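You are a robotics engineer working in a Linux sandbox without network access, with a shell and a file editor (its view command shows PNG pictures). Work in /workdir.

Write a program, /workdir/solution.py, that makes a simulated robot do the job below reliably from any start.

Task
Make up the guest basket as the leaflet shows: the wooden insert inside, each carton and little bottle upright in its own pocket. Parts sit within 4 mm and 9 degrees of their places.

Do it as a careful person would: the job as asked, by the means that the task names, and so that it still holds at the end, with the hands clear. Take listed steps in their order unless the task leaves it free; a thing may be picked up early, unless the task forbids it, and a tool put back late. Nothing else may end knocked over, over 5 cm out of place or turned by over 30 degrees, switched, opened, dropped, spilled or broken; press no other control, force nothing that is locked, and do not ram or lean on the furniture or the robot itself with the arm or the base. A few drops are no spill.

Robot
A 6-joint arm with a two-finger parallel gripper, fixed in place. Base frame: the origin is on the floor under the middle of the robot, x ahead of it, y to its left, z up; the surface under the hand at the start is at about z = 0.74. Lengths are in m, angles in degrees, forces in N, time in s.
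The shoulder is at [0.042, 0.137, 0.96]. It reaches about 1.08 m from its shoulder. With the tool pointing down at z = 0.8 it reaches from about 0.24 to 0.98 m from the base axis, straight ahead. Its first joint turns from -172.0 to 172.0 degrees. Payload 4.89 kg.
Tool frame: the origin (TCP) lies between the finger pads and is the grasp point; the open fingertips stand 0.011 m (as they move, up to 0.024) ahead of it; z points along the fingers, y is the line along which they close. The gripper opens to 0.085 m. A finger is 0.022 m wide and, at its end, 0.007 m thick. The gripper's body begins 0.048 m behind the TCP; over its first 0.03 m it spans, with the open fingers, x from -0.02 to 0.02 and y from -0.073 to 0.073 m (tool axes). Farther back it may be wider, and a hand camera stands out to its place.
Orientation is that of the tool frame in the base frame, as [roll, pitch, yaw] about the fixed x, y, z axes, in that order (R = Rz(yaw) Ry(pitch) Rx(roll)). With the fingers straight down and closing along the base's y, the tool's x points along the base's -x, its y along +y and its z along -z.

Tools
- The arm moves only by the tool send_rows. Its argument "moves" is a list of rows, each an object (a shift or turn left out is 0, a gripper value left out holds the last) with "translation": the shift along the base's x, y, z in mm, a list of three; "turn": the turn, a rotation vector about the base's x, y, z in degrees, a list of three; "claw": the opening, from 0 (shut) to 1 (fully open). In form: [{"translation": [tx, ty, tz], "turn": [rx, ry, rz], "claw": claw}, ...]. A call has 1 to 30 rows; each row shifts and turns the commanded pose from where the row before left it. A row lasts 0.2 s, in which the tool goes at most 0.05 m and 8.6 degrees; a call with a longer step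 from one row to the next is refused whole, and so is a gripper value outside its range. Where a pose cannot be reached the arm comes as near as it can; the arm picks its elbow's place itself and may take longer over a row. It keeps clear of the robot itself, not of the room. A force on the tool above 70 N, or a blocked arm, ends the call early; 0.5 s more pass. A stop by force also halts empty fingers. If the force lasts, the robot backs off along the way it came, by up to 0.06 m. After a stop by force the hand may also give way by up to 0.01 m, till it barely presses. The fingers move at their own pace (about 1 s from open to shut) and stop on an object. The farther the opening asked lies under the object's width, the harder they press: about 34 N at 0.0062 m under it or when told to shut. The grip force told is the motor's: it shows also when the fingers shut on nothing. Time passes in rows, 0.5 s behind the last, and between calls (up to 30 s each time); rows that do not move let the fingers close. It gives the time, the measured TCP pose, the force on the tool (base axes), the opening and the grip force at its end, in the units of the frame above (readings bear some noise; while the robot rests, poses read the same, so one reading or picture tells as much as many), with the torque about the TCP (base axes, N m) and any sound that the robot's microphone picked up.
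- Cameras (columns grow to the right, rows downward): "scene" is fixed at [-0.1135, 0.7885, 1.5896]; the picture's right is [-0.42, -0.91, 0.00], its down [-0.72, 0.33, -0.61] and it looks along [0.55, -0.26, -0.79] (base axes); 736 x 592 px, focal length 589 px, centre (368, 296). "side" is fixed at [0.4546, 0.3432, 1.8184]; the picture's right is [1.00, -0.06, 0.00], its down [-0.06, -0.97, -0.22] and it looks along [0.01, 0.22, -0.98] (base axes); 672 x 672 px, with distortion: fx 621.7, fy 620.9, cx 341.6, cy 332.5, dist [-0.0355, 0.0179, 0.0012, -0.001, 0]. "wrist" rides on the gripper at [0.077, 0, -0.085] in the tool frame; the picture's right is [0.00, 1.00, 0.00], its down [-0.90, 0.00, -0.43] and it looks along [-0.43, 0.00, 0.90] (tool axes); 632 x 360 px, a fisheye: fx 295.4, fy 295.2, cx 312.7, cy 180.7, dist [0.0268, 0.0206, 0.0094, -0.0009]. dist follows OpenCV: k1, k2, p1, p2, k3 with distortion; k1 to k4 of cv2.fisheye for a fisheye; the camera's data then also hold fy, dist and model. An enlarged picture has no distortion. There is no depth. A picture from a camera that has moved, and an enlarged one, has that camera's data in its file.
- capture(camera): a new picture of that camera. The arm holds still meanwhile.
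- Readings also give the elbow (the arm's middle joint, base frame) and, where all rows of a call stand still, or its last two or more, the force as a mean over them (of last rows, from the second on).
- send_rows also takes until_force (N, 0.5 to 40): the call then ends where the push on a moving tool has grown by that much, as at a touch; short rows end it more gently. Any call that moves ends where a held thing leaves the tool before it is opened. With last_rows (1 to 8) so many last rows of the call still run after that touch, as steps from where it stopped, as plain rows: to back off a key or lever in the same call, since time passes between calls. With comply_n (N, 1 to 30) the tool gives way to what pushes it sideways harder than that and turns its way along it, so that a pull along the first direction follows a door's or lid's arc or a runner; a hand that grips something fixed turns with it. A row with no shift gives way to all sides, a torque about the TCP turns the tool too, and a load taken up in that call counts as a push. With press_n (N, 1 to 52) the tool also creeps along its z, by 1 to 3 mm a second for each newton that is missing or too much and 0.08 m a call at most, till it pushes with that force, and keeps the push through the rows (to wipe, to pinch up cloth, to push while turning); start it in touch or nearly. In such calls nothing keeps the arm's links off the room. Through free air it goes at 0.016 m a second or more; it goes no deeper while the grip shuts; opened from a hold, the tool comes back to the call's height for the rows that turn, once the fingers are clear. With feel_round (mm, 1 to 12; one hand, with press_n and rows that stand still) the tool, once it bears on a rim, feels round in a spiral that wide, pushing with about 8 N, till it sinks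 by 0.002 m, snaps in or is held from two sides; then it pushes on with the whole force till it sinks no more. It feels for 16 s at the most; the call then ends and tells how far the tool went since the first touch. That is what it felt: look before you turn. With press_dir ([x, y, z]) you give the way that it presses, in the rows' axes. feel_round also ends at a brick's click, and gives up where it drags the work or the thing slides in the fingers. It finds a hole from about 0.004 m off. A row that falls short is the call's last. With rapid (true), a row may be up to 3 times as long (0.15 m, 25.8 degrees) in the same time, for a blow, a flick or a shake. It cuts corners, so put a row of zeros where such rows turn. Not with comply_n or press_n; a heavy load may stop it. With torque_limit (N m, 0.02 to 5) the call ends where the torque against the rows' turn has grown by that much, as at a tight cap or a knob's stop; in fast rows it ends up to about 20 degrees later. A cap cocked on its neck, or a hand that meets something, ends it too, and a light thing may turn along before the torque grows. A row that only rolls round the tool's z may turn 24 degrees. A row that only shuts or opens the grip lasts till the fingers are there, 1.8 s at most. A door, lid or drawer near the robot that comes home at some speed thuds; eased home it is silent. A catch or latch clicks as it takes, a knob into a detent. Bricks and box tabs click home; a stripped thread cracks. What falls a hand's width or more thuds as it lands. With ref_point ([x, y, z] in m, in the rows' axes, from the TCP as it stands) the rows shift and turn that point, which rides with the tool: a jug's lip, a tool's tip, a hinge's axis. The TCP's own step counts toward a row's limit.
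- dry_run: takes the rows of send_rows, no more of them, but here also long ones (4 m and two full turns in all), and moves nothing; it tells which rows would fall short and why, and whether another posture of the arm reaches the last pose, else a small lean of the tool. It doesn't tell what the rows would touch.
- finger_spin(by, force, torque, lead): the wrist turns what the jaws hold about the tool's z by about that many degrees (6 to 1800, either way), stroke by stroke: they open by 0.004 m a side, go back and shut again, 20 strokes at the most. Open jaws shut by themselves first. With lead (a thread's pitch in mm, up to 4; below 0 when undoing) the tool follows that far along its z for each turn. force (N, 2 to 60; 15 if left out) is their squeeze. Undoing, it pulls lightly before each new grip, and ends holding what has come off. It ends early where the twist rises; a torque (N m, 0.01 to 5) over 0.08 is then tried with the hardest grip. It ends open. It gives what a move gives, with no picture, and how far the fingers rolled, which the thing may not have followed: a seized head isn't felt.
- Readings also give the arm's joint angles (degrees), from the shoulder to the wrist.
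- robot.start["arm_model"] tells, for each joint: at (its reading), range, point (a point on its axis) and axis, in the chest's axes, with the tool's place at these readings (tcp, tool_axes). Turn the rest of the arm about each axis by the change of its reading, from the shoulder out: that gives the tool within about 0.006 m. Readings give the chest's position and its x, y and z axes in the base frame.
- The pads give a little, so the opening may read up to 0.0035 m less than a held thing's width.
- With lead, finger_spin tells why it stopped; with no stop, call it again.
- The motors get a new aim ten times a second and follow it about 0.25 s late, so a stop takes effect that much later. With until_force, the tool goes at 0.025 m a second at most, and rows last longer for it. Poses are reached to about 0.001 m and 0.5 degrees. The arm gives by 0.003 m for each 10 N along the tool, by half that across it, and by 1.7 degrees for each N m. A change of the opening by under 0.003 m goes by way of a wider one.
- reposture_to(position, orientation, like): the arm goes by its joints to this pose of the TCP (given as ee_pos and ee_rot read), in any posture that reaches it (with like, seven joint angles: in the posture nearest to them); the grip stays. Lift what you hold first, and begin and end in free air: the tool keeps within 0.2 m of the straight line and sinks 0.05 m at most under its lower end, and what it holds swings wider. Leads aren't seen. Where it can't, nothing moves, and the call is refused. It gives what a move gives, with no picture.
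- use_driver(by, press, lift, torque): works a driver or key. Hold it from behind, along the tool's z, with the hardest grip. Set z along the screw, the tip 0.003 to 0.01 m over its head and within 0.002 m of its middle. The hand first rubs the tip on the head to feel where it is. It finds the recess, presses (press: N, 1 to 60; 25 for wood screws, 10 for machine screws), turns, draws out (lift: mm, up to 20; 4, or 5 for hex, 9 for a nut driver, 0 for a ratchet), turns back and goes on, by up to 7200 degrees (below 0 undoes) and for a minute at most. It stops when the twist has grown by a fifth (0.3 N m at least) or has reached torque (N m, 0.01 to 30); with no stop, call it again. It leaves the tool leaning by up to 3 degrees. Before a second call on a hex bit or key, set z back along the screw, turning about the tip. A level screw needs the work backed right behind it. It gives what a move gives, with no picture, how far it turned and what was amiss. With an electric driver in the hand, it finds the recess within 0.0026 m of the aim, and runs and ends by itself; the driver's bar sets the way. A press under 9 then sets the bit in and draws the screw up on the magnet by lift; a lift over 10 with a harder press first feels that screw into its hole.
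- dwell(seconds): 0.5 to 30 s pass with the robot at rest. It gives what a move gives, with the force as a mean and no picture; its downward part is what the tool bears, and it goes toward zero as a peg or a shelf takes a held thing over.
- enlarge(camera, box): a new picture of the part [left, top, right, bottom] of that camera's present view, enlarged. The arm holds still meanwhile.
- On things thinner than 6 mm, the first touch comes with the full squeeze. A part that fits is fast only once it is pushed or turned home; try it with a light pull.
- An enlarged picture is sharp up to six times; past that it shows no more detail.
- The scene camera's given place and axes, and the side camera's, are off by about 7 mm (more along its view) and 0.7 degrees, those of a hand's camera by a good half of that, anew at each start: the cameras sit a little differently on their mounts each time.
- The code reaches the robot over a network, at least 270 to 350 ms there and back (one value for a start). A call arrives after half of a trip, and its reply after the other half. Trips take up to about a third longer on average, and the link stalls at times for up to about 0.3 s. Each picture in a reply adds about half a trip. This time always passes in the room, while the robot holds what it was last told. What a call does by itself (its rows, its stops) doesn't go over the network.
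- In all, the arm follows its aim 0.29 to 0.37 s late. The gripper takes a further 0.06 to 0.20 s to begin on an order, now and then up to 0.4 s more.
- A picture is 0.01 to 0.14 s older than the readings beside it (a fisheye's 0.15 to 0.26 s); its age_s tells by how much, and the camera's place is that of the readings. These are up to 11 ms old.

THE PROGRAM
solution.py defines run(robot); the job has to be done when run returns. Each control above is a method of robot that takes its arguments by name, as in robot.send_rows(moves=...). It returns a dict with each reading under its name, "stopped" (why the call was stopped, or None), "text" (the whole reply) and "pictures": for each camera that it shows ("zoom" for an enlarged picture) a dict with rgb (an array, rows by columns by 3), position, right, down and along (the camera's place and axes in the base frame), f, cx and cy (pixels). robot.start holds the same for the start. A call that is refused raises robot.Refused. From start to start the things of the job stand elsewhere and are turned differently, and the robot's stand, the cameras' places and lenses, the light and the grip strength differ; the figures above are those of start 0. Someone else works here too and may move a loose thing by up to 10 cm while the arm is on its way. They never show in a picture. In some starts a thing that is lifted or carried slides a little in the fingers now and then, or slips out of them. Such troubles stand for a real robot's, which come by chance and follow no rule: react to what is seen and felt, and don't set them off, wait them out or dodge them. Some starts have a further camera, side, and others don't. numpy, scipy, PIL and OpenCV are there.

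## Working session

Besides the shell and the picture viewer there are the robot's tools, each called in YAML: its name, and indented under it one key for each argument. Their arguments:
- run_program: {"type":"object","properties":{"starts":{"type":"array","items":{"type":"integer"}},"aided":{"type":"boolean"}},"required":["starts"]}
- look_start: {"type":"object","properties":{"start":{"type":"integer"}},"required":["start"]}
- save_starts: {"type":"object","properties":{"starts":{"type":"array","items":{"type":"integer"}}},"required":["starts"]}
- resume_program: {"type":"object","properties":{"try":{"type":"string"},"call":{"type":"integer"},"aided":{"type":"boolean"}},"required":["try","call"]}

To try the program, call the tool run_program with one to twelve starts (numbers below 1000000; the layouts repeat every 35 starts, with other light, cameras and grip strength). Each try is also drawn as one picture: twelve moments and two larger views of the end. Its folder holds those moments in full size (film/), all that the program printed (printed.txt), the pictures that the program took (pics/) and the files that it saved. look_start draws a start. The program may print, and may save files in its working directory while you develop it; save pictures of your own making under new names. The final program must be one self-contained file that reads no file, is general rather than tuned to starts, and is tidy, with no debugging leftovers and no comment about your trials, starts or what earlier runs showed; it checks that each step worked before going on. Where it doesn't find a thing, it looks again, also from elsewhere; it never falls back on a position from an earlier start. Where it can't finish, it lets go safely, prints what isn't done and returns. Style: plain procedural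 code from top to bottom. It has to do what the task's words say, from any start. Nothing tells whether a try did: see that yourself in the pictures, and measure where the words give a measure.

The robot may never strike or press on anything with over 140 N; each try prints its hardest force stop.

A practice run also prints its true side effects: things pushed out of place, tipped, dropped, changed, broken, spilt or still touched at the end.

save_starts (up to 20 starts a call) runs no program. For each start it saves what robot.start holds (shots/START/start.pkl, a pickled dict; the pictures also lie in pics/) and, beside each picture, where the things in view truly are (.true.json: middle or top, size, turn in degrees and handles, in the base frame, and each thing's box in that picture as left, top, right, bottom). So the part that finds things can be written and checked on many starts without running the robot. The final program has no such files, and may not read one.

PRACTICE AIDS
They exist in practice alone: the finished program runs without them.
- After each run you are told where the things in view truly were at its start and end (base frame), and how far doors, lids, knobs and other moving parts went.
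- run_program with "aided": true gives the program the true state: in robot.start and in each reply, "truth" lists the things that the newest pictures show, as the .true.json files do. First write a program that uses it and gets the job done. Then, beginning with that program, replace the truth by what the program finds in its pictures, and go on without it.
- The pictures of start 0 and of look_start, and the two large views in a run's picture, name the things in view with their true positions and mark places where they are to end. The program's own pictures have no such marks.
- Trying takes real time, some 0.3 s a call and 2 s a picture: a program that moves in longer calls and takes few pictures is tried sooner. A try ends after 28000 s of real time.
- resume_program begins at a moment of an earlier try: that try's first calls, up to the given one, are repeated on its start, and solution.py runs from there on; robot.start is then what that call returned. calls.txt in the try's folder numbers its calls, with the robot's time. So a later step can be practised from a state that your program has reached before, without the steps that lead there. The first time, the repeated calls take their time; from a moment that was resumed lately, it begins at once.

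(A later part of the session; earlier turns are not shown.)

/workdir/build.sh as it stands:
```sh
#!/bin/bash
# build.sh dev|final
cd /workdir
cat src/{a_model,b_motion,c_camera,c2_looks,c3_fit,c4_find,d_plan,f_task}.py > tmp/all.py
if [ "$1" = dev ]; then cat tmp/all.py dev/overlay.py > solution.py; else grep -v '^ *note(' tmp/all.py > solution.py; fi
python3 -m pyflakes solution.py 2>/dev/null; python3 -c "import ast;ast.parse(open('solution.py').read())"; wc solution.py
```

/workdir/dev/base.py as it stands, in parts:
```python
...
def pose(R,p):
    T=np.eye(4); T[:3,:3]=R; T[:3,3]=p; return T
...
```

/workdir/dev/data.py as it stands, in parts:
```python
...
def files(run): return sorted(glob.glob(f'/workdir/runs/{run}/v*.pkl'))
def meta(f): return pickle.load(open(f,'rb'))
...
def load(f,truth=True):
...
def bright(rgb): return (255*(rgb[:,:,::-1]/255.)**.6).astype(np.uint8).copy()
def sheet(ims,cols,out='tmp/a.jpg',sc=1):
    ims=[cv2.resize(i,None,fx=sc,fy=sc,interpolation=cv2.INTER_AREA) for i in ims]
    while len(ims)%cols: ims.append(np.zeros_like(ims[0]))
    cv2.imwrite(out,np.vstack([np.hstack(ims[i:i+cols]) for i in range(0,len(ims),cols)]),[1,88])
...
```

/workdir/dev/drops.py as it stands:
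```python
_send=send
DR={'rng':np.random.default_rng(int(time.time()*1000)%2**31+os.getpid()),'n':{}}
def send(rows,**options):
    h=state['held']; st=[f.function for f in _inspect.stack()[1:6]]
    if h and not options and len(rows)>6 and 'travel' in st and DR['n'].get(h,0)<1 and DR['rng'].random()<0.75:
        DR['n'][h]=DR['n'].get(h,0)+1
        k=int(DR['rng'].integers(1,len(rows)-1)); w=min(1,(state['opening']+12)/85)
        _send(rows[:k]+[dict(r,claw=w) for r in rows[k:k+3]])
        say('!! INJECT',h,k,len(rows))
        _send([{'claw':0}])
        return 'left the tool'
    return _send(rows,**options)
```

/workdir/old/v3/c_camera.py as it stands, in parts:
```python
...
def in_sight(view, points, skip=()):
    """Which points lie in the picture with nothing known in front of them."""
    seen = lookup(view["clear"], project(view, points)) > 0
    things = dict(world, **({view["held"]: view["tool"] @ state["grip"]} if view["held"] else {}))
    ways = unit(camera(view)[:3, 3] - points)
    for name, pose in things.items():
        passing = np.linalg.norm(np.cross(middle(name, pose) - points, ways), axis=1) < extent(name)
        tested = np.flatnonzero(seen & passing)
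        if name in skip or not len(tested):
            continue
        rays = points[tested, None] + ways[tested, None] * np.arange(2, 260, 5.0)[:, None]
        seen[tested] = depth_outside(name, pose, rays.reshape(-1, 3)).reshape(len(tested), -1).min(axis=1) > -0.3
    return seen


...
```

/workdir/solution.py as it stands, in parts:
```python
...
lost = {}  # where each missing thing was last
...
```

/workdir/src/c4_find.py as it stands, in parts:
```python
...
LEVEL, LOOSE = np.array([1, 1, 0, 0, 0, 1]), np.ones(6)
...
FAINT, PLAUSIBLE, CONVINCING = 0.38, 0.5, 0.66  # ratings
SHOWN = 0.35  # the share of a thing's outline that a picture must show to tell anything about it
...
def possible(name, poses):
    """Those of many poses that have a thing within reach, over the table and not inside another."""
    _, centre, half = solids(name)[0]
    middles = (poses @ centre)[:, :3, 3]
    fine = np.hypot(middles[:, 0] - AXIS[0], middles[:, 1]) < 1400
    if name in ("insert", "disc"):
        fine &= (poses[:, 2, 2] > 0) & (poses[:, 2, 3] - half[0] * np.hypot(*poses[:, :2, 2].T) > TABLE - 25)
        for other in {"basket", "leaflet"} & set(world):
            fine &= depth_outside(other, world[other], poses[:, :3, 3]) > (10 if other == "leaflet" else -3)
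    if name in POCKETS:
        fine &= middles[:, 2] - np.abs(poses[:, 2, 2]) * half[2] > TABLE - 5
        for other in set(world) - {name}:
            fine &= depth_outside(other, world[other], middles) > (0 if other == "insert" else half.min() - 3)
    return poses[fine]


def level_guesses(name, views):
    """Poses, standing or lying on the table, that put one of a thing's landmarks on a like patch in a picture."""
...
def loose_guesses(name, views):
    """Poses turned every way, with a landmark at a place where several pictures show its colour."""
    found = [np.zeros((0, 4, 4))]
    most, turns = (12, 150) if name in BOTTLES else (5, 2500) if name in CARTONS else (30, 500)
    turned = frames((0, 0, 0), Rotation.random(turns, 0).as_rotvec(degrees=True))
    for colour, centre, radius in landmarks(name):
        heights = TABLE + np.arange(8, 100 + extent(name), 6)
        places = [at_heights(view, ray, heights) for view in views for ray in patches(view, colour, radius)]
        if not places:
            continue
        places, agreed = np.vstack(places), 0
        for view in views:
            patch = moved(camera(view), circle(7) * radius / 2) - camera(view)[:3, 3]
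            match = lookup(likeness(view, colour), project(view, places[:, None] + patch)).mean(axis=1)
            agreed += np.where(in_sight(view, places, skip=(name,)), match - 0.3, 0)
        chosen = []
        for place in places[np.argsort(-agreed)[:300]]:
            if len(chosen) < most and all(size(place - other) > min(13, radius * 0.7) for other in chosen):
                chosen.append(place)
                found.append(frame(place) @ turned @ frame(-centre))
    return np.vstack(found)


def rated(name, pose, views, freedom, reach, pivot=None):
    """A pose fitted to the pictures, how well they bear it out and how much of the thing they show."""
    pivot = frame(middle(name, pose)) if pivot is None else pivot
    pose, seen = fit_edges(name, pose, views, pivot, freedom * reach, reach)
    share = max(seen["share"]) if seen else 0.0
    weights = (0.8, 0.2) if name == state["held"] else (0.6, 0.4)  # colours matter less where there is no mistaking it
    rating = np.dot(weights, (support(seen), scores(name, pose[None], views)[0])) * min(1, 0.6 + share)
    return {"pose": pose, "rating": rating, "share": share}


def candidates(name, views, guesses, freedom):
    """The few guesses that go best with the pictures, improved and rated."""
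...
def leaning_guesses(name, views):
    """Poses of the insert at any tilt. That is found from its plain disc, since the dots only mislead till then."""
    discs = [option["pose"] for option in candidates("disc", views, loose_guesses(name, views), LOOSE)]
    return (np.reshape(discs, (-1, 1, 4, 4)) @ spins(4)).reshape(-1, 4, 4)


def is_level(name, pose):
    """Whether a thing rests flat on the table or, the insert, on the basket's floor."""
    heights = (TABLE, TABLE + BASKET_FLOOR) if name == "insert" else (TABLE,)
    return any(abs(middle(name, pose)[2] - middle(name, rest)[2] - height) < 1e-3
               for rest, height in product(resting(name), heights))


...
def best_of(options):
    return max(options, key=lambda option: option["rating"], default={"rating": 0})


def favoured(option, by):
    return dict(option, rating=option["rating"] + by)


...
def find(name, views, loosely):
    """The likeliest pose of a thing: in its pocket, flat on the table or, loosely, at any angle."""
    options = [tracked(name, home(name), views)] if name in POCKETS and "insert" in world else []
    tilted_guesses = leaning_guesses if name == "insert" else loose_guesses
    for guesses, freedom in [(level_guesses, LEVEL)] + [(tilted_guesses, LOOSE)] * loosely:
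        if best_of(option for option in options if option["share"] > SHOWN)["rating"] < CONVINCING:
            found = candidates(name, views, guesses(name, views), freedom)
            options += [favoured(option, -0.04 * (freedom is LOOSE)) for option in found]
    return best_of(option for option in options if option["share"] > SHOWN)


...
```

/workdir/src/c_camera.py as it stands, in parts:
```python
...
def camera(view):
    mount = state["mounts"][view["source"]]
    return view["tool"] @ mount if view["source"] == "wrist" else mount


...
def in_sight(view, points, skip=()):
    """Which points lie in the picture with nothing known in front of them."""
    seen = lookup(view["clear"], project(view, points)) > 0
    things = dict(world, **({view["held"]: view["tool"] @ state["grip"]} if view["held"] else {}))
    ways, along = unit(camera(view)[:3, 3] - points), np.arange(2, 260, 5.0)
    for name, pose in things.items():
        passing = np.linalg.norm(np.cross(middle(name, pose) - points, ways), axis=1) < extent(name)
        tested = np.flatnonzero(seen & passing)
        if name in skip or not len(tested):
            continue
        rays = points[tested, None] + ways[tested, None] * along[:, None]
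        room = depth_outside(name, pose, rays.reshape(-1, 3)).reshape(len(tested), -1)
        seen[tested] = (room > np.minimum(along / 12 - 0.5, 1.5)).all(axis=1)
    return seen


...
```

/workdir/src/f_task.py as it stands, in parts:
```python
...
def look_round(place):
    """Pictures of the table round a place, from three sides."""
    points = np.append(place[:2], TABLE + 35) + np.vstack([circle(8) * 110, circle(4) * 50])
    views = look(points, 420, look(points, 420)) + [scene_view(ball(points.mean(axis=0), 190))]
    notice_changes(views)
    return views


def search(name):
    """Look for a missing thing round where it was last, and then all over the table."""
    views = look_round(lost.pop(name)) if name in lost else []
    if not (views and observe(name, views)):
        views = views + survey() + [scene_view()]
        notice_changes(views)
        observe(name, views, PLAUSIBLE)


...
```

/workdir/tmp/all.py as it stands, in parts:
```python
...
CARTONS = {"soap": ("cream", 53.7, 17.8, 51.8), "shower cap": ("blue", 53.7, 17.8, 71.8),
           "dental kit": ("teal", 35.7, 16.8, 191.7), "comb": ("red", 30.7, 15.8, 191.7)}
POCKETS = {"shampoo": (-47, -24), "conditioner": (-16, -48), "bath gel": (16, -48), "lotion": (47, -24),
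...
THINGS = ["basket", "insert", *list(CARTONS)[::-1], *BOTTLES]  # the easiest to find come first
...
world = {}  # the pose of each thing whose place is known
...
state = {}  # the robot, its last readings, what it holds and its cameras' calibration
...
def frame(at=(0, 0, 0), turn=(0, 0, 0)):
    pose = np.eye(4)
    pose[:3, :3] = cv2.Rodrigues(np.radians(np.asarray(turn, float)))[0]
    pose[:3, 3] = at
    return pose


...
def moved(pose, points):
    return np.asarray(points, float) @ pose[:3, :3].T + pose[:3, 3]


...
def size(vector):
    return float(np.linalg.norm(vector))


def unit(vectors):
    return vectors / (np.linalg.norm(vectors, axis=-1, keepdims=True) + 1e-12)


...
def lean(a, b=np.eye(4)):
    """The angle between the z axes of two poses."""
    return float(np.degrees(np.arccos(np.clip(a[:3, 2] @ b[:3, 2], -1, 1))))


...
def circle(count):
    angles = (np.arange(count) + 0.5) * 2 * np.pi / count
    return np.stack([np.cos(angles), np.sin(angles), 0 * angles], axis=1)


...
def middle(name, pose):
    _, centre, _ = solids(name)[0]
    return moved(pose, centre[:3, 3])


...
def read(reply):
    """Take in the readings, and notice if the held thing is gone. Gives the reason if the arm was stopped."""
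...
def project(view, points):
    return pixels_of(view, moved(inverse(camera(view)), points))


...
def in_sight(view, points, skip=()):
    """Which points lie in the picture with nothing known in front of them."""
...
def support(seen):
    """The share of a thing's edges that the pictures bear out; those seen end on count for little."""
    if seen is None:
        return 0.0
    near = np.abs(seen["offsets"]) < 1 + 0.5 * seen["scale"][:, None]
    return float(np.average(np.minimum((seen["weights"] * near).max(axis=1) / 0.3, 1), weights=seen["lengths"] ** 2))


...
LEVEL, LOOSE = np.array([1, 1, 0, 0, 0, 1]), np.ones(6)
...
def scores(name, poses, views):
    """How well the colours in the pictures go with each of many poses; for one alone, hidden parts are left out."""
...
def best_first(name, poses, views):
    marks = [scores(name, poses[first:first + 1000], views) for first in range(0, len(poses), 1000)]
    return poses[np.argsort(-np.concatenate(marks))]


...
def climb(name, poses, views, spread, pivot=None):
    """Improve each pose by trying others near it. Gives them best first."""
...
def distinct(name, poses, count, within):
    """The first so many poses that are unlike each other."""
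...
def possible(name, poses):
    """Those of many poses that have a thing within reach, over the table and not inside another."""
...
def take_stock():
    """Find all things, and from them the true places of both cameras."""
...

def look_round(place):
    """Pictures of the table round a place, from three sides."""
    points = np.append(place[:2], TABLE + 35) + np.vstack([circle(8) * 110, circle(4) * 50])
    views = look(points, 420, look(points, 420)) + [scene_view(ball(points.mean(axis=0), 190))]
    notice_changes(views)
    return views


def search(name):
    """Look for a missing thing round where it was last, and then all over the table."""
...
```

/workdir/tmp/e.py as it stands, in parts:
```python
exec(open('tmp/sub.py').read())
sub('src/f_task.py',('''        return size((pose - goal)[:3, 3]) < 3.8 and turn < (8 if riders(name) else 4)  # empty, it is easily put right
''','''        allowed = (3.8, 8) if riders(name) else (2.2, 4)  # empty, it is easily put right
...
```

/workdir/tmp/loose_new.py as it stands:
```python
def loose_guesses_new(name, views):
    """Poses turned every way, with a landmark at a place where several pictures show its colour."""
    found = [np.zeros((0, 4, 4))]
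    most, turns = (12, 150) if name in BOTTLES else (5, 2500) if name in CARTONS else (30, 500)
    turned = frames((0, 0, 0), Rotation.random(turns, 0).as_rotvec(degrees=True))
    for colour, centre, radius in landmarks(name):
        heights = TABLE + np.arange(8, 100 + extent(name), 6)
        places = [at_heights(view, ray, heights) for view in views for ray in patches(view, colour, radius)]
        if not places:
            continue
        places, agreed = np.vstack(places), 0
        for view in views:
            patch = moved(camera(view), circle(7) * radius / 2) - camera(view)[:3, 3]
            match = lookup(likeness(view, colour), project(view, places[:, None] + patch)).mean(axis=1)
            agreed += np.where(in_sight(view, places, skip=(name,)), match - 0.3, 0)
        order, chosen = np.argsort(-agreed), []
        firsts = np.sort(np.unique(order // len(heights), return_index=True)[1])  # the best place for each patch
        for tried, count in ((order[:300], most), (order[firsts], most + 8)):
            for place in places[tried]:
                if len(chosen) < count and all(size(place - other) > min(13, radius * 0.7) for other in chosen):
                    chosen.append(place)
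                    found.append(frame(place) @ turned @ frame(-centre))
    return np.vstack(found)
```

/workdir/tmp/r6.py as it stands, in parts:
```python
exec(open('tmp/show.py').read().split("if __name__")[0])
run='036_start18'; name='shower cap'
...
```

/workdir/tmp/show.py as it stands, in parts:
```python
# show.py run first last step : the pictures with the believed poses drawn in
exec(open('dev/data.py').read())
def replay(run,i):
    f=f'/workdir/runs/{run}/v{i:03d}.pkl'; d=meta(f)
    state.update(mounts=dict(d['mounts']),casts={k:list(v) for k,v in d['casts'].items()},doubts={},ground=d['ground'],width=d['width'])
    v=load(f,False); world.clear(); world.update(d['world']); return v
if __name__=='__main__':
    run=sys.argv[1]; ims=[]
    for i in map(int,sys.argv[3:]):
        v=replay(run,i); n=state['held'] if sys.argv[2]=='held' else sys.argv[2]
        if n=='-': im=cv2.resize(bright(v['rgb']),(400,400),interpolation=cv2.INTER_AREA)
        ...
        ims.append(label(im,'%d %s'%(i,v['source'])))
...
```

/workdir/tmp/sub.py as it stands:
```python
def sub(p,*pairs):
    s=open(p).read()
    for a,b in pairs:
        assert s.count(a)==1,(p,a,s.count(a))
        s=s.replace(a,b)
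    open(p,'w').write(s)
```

```bash
cd /workdir && export OMP_NUM_THREADS=1 OPENBLAS_NUM_THREADS=1 && cat > tmp/r10.py <<'EOF'
exec(open('tmp/show.py').read().split("if __name__")[0]); exec(open('tmp/loose_new.py').read())
run='038_start7'; name='dental kit'
vs=[replay(run,i) for i in (183,184,185)]
c0=np.array([675,586,805.])
g=loose_guesses_new(name,vs); g=best_first(name,possible(name,g),vs)
d=np.linalg.norm(np.array([middle(name,p) for p in g])-c0,axis=1)
near=np.flatnonzero(d<15)[:8]; print(near, scores(name,g[near],vs), scores(name,g[:14],vs))
P=distinct(name,g,14,12); print([(np.round(middle(name,p)),round(lean(p))) for p in P])
P=climb(name,g[near],vs,LOOSE*(12,12,12,8,8,8)); print(scores(name,P,vs),[(np.round(middle(name,p)),round(lean(p))) for p in P])
EOF
timeout 400 python3 -u tmp/r10.py
```

```text
[302 377 396 599 650 698 702 973] [0.22 0.21 0.2  0.19 0.19 0.19 0.19 0.18] [0.5  0.44 0.41 0.4  0.4  0.39 0.37 0.36 0.36 0.35 0.35 0.35 0.34 0.34]
[(array([711., 642., 800.]), 61), (array([710., 626., 812.]), 61), (array([707., 627., 815.]), 63), (array([706., 654., 795.]), 57), (array([706., 620., 827.]), 71), (array([732., 602., 822.]), 145), (array([709., 652., 792.]), 55), (array([705., 645., 806.]), 65), (array([697., 649., 813.]), 66), (array([637., 619., 747.]), 86), (array([693., 638., 833.]), 75), (array([806., 735., 916.]), 143), (array([707., 617., 830.]), 73), (array([715., 627., 808.]), 62)]
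[0.53 0.48 0.45 0.41 0.37 0.36 0.35 0.34] [(array([672., 584., 807.]), 124), (array([663., 595., 791.]), 121), (array([678., 584., 817.]), 129), (array([679., 599., 774.]), 127), (array([672., 577., 794.]), 121), (array([675., 586., 812.]), 124), (array([674., 571., 807.]), 122), (array([666., 590., 802.]), 127)]
```

```bash
cd /workdir && export OMP_NUM_THREADS=1 OPENBLAS_NUM_THREADS=1 && cat > tmp/e1.py <<'EOF'
exec(open('tmp/sub.py').read())
sub('src/c4_find.py',
('''        chosen = []
        for place in places[np.argsort(-agreed)[:300]]:
            if len(chosen) < most and all(size(place - other) > min(13, radius * 0.7) for other in chosen):
                chosen.append(place)
                found.append(frame(place) @ turned @ frame(-centre))
''','''        order, chosen = np.argsort(-agreed), []
        firsts = np.sort(np.unique(order // len(heights), return_index=True)[1])  # the best place for each patch
        for tried, count in ((order[:300], most), (order[firsts], most + 7)):
            for place in places[tried]:
                if len(chosen) < count and all(size(place - other) > min(13, radius * 0.7) for other in chosen):
                    chosen.append(place)
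                    found.append(frame(place) @ turned @ frame(-centre))
'''),
('''def is_level(name, pose):''','''def rounds_of_guesses(name, views, loosely):
    """Guesses to try in turn, with their freedom. Last they come a few at a time, lest look-alikes crowd them out."""
    yield level_guesses(name, views), LEVEL
    if loosely:
        guesses = leaning_guesses(name, views) if name == "insert" else loose_guesses(name, views)
        for part in [guesses, *np.array_split(guesses, 12 if name in CARTONS else 3)]:
            yield part, LOOSE


def is_level(name, pose):'''),
('''    tilted_guesses = leaning_guesses if name == "insert" else loose_guesses
    for guesses, freedom in [(level_guesses, LEVEL)] + [(tilted_guesses, LOOSE)] * loosely:
        if best_of(option for option in options if option["share"] > SHOWN)["rating"] < CONVINCING:
            found = candidates(name, views, guesses(name, views), freedom)
            options += [favoured(option, -0.04 * (freedom is LOOSE)) for option in found]
    return best_of(option for option in options if option["share"] > SHOWN)
''','''    for guesses, freedom in rounds_of_guesses(name, views, loosely):
        if best_of(option for option in options if option["share"] > SHOWN)["rating"] >= CONVINCING:
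            break
        found = candidates(name, views, guesses, freedom)
        options += [favoured(option, -0.04 * (freedom is LOOSE)) for option in found]
    return best_of(option for option in options if option["share"] > SHOWN)
'''))
EOF
python3 tmp/e1.py && cat > tmp/reg.py <<'EOF'
# reg.py srcdir part : first search episodes of dropped things, replayed
import re
exec(open('tmp/show.py').read().split("if __name__")[0])
exec(open(sys.argv[1]+'/c4_find.py').read())
cases=[]
for log in sorted(glob.glob('runs/03[3-8]*/log.txt')):
    run=log.split('/')[1]; seen=set()
    for l in open(log):
        m=re.search(r'observe (.*?) r ([\d.]+) .*<search #(\d+)',l)
        if m:
            n,r,i=m[1],float(m[2]),int(m[3]); d=meta(f'runs/{run}/v{i:03d}.pkl')
            if 'look_round' not in d['tag'] or n not in d['truth']: continue
            t=d['truth'][n]
            if r<0.72 or min(abs(t['tilt']-k) for k in (0,90,180))>2 or '<<<<<' in l: cases.append((run,n,i))
for run,n,i in cases:
    idx=[k for k in range(i-2,i+1) if 'look_round' in meta(f'runs/{run}/v{k:03d}.pkl')['tag']]
    vs=[replay(run,k) for k in idx]; world.pop(n,None); t=vs[-1]['d']['truth'][n]
    t0=time.process_time(); o=find(n,vs,True); t0=time.process_time()-t0
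    e=size((moved(o['pose'],(0,0,33)) if n=='insert' else middle(n,o['pose']))-np.array(t['centre'])*1000) if 'pose' in o else 999
    print(run,i,n.replace(' ','_'),t['tilt'],'%.2f %.1f %.1f'%(o['rating'],e,t0),flush=True)
EOF
(timeout 3000 python3 -u tmp/reg.py old/v13 > tmp/reg_old.txt 2>&1 & timeout 3000 python3 -u tmp/reg.py src > tmp/reg_new.txt 2>&1 & wait); wc -l tmp/reg_*.txt
```

```text
  83 tmp/reg_new.txt
  83 tmp/reg_old.txt
 166 total
```

```bash
cd /workdir && paste tmp/reg_old.txt tmp/reg_new.txt | awk '{d=$5-$12; if (d>0.025||d<-0.025||$6>4||$13>4) print $1,$2,$3,$4," old",$5,$6,$7," new",$12,$13,$14; a+=$7; b+=$14} END{print a/NR,b/NR}'
```

```text
036_start16 122 soap 0  old 0.64 0.8 2.1  new 0.66 14.1 7.8
036_start17 95 lotion 90  old 0.71 4.4 1.0  new 0.71 4.4 1.0
036_start18 142 shower_cap 71  old 0.54 31.9 0.9  new 0.72 0.6 2.3
036_start22 88 soap 0  old 0.63 8.6 2.1  new 0.65 0.7 12.7
036_start22 104 soap 0  old 0.66 11.9 2.0  new 0.71 0.7 3.1
036_start23 71 lotion 19  old 0.45 333.5 1.0  new 0.45 333.5 2.5
037_start12 88 lotion 91  old 0.35 306.4 1.0  new 0.71 3.8 1.0
037_start21 160 soap 20  old 0.30 117.5 1.5  new 0.57 7.9 8.5
037_start21 223 shower_cap 89  old 0.44 273.4 0.5  new 0.64 13.8 3.0
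037_start21 231 shower_cap 89  old 0.32 252.4 0.5  new 0.45 123.3 3.2
037_start24 54 conditioner 89  old 0.40 103.0 1.0  new 0.77 1.2 1.1
037_start33 122 shower_cap 0  old 0.71 8.0 2.2  new 0.71 8.0 2.5
037_start9 85 lotion 0  old 0.60 361.0 1.0  new 0.60 361.0 2.5
037_start9 93 lotion 0  old 0.50 757.1 0.3  new 0.53 346.2 0.9
038_start11 74 conditioner 0  old 0.56 73.2 1.0  new 0.61 2.0 2.6
038_start2 117 lotion 90  old 0.72 649.6 0.4  new 0.72 649.6 0.5
038_start2 118 lotion 90  old 0.67 650.2 0.4  new 0.67 650.2 0.5
038_start2 126 lotion 90  old 0.61 654.4 0.3  new 0.68 642.6 0.9
038_start26 133 soap 90  old 0.60 9.4 1.3  new 0.60 0.4 10.1
038_start26 145 soap 90  old 0.53 835.4 1.1  new 0.58 832.2 6.7
038_start28 142 dental_kit 117  old 0.68 3.8 2.3  new 0.59 17.5 13.7
038_start7 185 dental_kit 125  old 0.41 61.0 2.1  new 0.70 0.7 10.8
1.44458 2.62771
```

```bash
cd /workdir && export OMP_NUM_THREADS=1 OPENBLAS_NUM_THREADS=1 && grep -n "lotion" runs/038_start2/log.txt | sed 's/  */ /g' | cut -c1-150 | sed -n '8,45p'; cat > tmp/r11.py <<'EOF'
exec(open('tmp/show.py').read().split("if __name__")[0])
ims=[]
for run,n,i in (('038_start2','lotion',117),('037_start9','lotion',85)):
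    idx=[k for k in range(i-2,i+1) if 'look_round' in meta(f'runs/{run}/v{k:03d}.pkl')['tag']]
    vs=[replay(run,k) for k in idx]; world.pop(n,None); t=vs[-1]['d']['truth'][n]
    o=find(n,vs,True); print(middle(n,o['pose']),t['centre'],lean(o['pose']),[in_sight(v,middle(n,o['pose'])[None],skip=(n,)) for v in vs])
    for v in vs:
        im=bright(v['rgb'])
        for p,c in ((middle(n,o['pose']),(0,0,255)),(np.array(t['centre'])*1000,(0,255,0))):
            cv2.circle(im,tuple(int(x) for x in np.clip(project(v,p),-3000,3000)),30,c,2)
        ims.append(cv2.resize(im,(500,500)))
sheet(ims,3)
EOF
python3 tmp/r11.py
```

```text
171:[543.5 254 94] lower lotion 20.59 499.87 0
172:[549.7 255 94] !! SLID lotion [ 39.5 -11.2 78.6]
173:[549.7 255 94] !! INJECT lotion 19 21
174:[551.4 256 94] !! DROPPED lotion [574.3 562.6 902. ]
176:[551.4 256 94] next lotion True 1
177:[558.6 261 96] observe lotion r 0.72 sh 0.56 err [628.5 161.4 -30.9] tilt 90.0/90 <<<<< <search #117
178:[558.6 261 96] next lotion True 1.5
184:[558.6 261 132] next lotion True 5.0
185:[558.6 262 132] observe lotion r 0.00 sh 1.00 <search #118
186:[615.1 275 137] observe lotion r 0.53 sh 1.00 err [693. 111.2 -30.9] tilt 90.0/90 <<<<< <search #125
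187:[615.1 275 137] next lotion True 5.5
193:[615.1 275 165] next lotion True 9.0
194:[615.1 276 166] observe lotion r 0.00 sh 1.00 <search #126
195:[668.5 289 170] observe lotion r 0.77 sh 0.92 err [ 0.1 -0.4 0. ] tilt 89.6/90 <search #133
196:[668.5 289 170] next lotion True 9.5
197:[668.5 289 179] plan lotion STOP [336.3 619.1 752.1] cost 17.3 tilt 16 w 23.6 28.1 at [-22.4 6. 46. ] back [ 0. 0. 30.]
198:[688.3 292 179] observe lotion r 0.76 sh 0.93 change 0.7mm 0.5deg err [ 0.5 0.1 -0.3] tilt 90.0/90 <take #135
199:[693.9 295 180] observe lotion r 0.71 sh 0.84 change 0.6mm 2.3deg err [ 0.8 -0.1 -0.7] tilt 87.8/90 <take #137
200:[702.0 298 180] take lotion True opening 24.0
201:[702.0 298 183] lower lotion 59.38 233.66 0
202:[714.6 302 183] grip lotion r 0.84 sh 0.73 (0.84) change 0.4mm 0.1deg err [ 1. -0.1 -1.1] tilt 89.7/92 <measure_held #139
203:[714.6 302 183] lower lotion 89.64 0.64 0
204:[721.9 306 184] grip lotion r 0.78 sh 0.73 (0.78) change 0.4mm 0.0deg err [ 0.3 -1.1 -0.8] tilt 90.2/92 <measure_held #141
205:[721.9 306 184] lower lotion 9.22 1.02 0
207:[732.0 313 184] observe lotion r 0.83 sh 1.00 change 2.2mm 0.2deg err [ 0.5 -0.5 0.1] tilt 90.0/90 <let_go #143
208:[732.0 313 184] next lotion True 10.5
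209:[732.0 313 187] plan lotion home cost 3.2 tilt 60 w 23.6 36.6 at [-11.6 0. 66. ] back [ 0. 0. 30.]
210:[740.0 316 187] observe lotion r 0.81 sh 1.00 change 0.9mm 0.0deg err [-0.2 0.2 0.1] tilt 90.0/90 <take #145
211:[745.4 319 188] observe lotion r 0.77 sh 1.00 change 0.3mm 0.2deg err [0.2 0.2 0.1] tilt 90.0/90 <take #147
212:[753.1 322 188] take lotion True opening 23.1
213:[753.1 322 188] lower lotion 33.8 250.4 0
214:[759.5 325 189] grip lotion r 0.90 sh 0.72 (0.90) change 0.2mm 0.1deg err [-0. -0. 0.6] tilt 0.0/0 <measure_held #149
216:[759.5 325 189] lower lotion 93.11 1.27 0
217:[766.9 329 190] grip lotion r 0.87 sh 0.59 (0.87) change 0.2mm 0.0deg err [-0.3 -0.4 0. ] tilt 0.1/0 <measure_held #151
219:[766.9 329 191] lower lotion 28.55 0.3 0
222:[779.8 336 191] observe lotion r 0.88 sh 0.71 change 0.6mm 0.0deg err [ 0.1 -0.1 0.5] tilt 0.0/0 <let_go #153
363:[1218.3 544 252] observe lotion r 0.84 sh 0.71 change 0.3mm 0.0deg err [ 0.7 -0. 0.5] tilt 0.0/0 <inspect #244
364:[1218.3 544 252] END {'insert': [0.7, 0.4], 'shampoo': [0.8, 0.0], 'conditioner': [0.9, 0.0], 'bath gel': [0.7, 0.0], 'lotion': [0.8, 0.0], 'soap'
[1189.48  712.4   752.1 ] [0.561, 0.551, 0.783] 90.0 [array([False]), array([False]), array([ True])]
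[168.78 291.01 752.1 ] [0.444, 0.52, 0.798] 90.0 [array([ True]), array([False]), array([False])]
```

View /workdir/tmp/a.jpg

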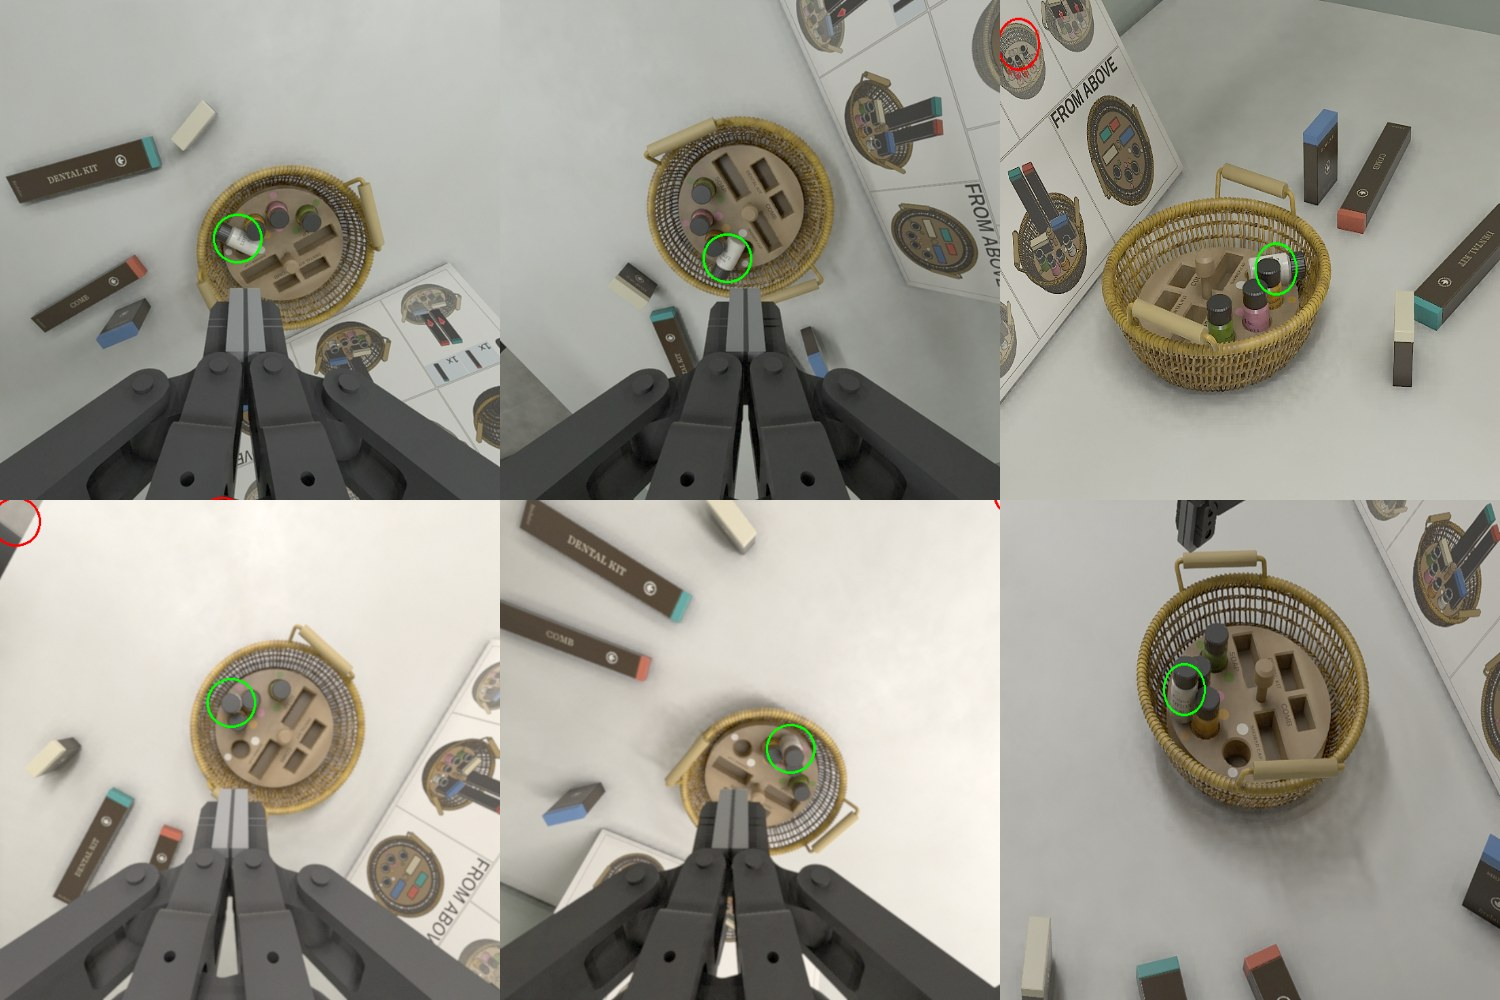

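```bash
cd /workdir && export OMP_NUM_THREADS=1 OPENBLAS_NUM_THREADS=1 && cat > tmp/e1.py <<'EOF'
exec(open('tmp/sub.py').read())
sub('src/c_camera.py',
('''    ways, along = unit(camera(view)[:3, 3] - points), np.arange(2, 260, 5.0)
''','''    ways = unit(camera(view)[:3, 3] - points)
'''),
('''        rays = points[tested, None] +''','''        along = np.arange(2, 560 if name == "leaflet" else 260, 5.0)
        rays = points[tested, None] +'''))
sub('src/c4_find.py',
('middles[:, 1]) < 1400','middles[:, 1]) < 1250'),
('''    share = max(seen["share"]) if seen else 0.0
''','''    shares = seen["share"] if seen else [0.0]
'''),
('''min(1, 0.6 + share)
    return {"pose": pose, "rating": rating, "share": share}''','''min(1, 0.6 + max(shares))
    return {"pose": pose, "rating": rating, "share": max(shares), "pictures": len(shares)}'''),
('''        found = candidates(name, views, guesses, freedom)
        options += [favoured(option, -0.04 * (freedom is LOOSE)) for option in found]
''','''        for option in candidates(name, views, guesses, freedom):
            unconfirmed = option["pictures"] == 1 and len(views) > 2
            options.append(favoured(option, -0.04 * (freedom is LOOSE) - 0.08 * unconfirmed))
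'''),
('''    rating = np.dot(weights, (support(seen), scores(name, pose[None], views)[0])) * min(1, 0.6 + max(shares))''',
 '''    rating = np.dot(weights, (support(seen), scores(name, pose[None], views)[0])) * min(1, 0.6 + max(shares))'''))
EOF
python3 tmp/e1.py; cat > tmp/stock.py <<'EOF'
# stock.py srcdir runs... : take_stock replayed on recorded pictures
exec(open('tmp/show.py').read().split("if __name__")[0])
for f in ('c_camera','c4_find'): exec(open(f'{sys.argv[1]}/{f}.py').read())
for run in sys.argv[2:]:
    F=[f for f in files(run)[:22] if 'take_stock' in meta(f)['tag']]
    d=meta(F[0]); world.clear(); state.update(mounts=dict(d['mounts']),casts={'wrist':[],'scene':[]},doubts={},surveys=0,held=None)
    V=[load(f,False) for f in F]; truth=V[-1]['d']['truth']
    scene_view=lambda:V[0]
    def survey(): state['surveys']+=1; return V[1:7]
    t0=time.process_time(); take_stock(); t0=time.process_time()-t0
    E={}
    for n in THINGS:
        if n not in world: E[n]='MISSING'; continue
        c=moved(world[n],(0,0,33)) if n=='insert' else moved(world[n],(0,0,44)) if n=='basket' else middle(n,world[n])
        if n in truth: E[n]=round(size(c-np.array(truth[n]['centre'])*1000),1)
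    print(run,'leaflet' in world,'%.0fs'%t0,{n:e for n,e in E.items() if e=='MISSING' or e>2.5},flush=True)
EOF
(timeout 560 python3 -u tmp/stock.py src $(ls runs | grep '^03[678]' | head -30) > tmp/o1.txt 2>&1 & timeout 560 python3 -u tmp/reg.py src > tmp/reg_new.txt 2>&1 & wait); paste tmp/reg_old.txt tmp/reg_new.txt | awk '{d=$5-$12; if (d>0.025||d<-0.025||$6>4||$13>4) print $1,$2,$3,$4," old",$5,$6,$7," new",$12,$13,$14; a+=$7; b+=$14} END{print a/NR,b/NR}'; cat tmp/o1.txt | paste -sd' ' | fold -w 200
```

```text
036_start16 122 soap 0  old 0.64 0.8 2.1  new 0.66 14.1 8.0
036_start17 95 lotion 90  old 0.71 4.4 1.0  new 0.71 4.4 1.1
036_start18 142 shower_cap 71  old 0.54 31.9 0.9  new 0.72 0.6 2.8
036_start22 88 soap 0  old 0.63 8.6 2.1  new 0.65 0.7 13.4
036_start22 104 soap 0  old 0.66 11.9 2.0  new 0.71 0.7 3.3
036_start23 71 lotion 19  old 0.45 333.5 1.0  new 0.45 333.5 2.6
037_start12 88 lotion 91  old 0.35 306.4 1.0  new 0.71 3.8 0.9
037_start21 160 soap 20  old 0.30 117.5 1.5  new 0.57 7.9 9.7
037_start21 223 shower_cap 89  old 0.44 273.4 0.5  new 0.62 24.7 2.6
037_start21 231 shower_cap 89  old 0.32 252.4 0.5  new 0.39 103.0 2.6
037_start24 54 conditioner 89  old 0.40 103.0 1.0  new 0.77 1.2 1.0
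037_start33 122 shower_cap 0  old 0.71 8.0 2.2  new 0.71 8.0 2.5
037_start9 85 lotion 0  old 0.60 361.0 1.0  new 0.53 72.7 2.6
037_start9 93 lotion 0  old 0.50 757.1 0.3  new 0.56 317.2 0.8
038_start11 74 conditioner 0  old 0.56 73.2 1.0  new 0.61 2.0 2.6
038_start2 117 lotion 90  old 0.72 649.6 0.4  new 0.77 1.2 1.3
038_start2 118 lotion 90  old 0.67 650.2 0.4  new 0.74 0.6 1.3
038_start2 126 lotion 90  old 0.61 654.4 0.3  new 0.40 165.1 0.8
038_start26 133 soap 90  old 0.60 9.4 1.3  new 0.60 0.4 10.0
038_start26 145 soap 90  old 0.53 835.4 1.1  new 0.42 416.5 4.6
038_start28 142 dental_kit 117  old 0.68 3.8 2.3  new 0.59 17.5 16.5
038_start7 185 dental_kit 125  old 0.41 61.0 2.1  new 0.70 0.7 12.6
1.44458 2.81084
036_start12 True 14s {} 036_start13 True 14s {} 036_start14 True 14s {} 036_start15 True 15s {} 036_start16 True 13s {} 036_start17 True 12s {} 036_start18 True 15s {} 036_start19 True 15s {} 036_star
t20 True 15s {} 036_start21 True 15s {} 036_start22 True 23s {} 036_start23 True 16s {} 037_start0 True 17s {} 037_start12 True 16s {} 037_start15 True 15s {} 037_start18 True 15s {} 037_start21 True 
14s {} 037_start24 True 15s {} 037_start27 True 13s {} 037_start3 True 14s {} 037_start30 True 16s {} 037_start33 True 14s {} 037_start6 True 16s {} 037_start9 True 15s {} 038_start1 True 13s {} 038_s
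tart10 True 15s {} 038_start11 True 16s {} 038_start19 True 15s {} 038_start2 True 14s {} 038_start25 True 16s {}
```

```bash
cd /workdir && export OMP_NUM_THREADS=1 OPENBLAS_NUM_THREADS=1 && cat > tmp/e1.py <<'EOF'
exec(open('tmp/sub.py').read())
sub('src/f_task.py',
('''    """Look for a missing thing round where it was last, and then all over the table."""
    views = look_round(lost.pop(name)) if name in lost else []
''','''    """Look for a missing thing round where it was last, or else round the basket, and then all over the table."""
    place = lost.pop(name, world["basket"][:3, 3] if "basket" in world else None)
    views = [] if place is None else look_round(place)
'''))
EOF
python3 tmp/e1.py && mkdir -p old/v14 && cp src/* old/v14/ && ./build.sh final && python3 tmp/lint.py; awk 'length>120' solution.py; cp solution.py old/final_v14.py && ./build.sh dev && cat dev/drops.py >> solution.py
```

```text
 1793 11263 86335 solution.py
unused {'run'}
 1880 11624 91491 solution.py
```

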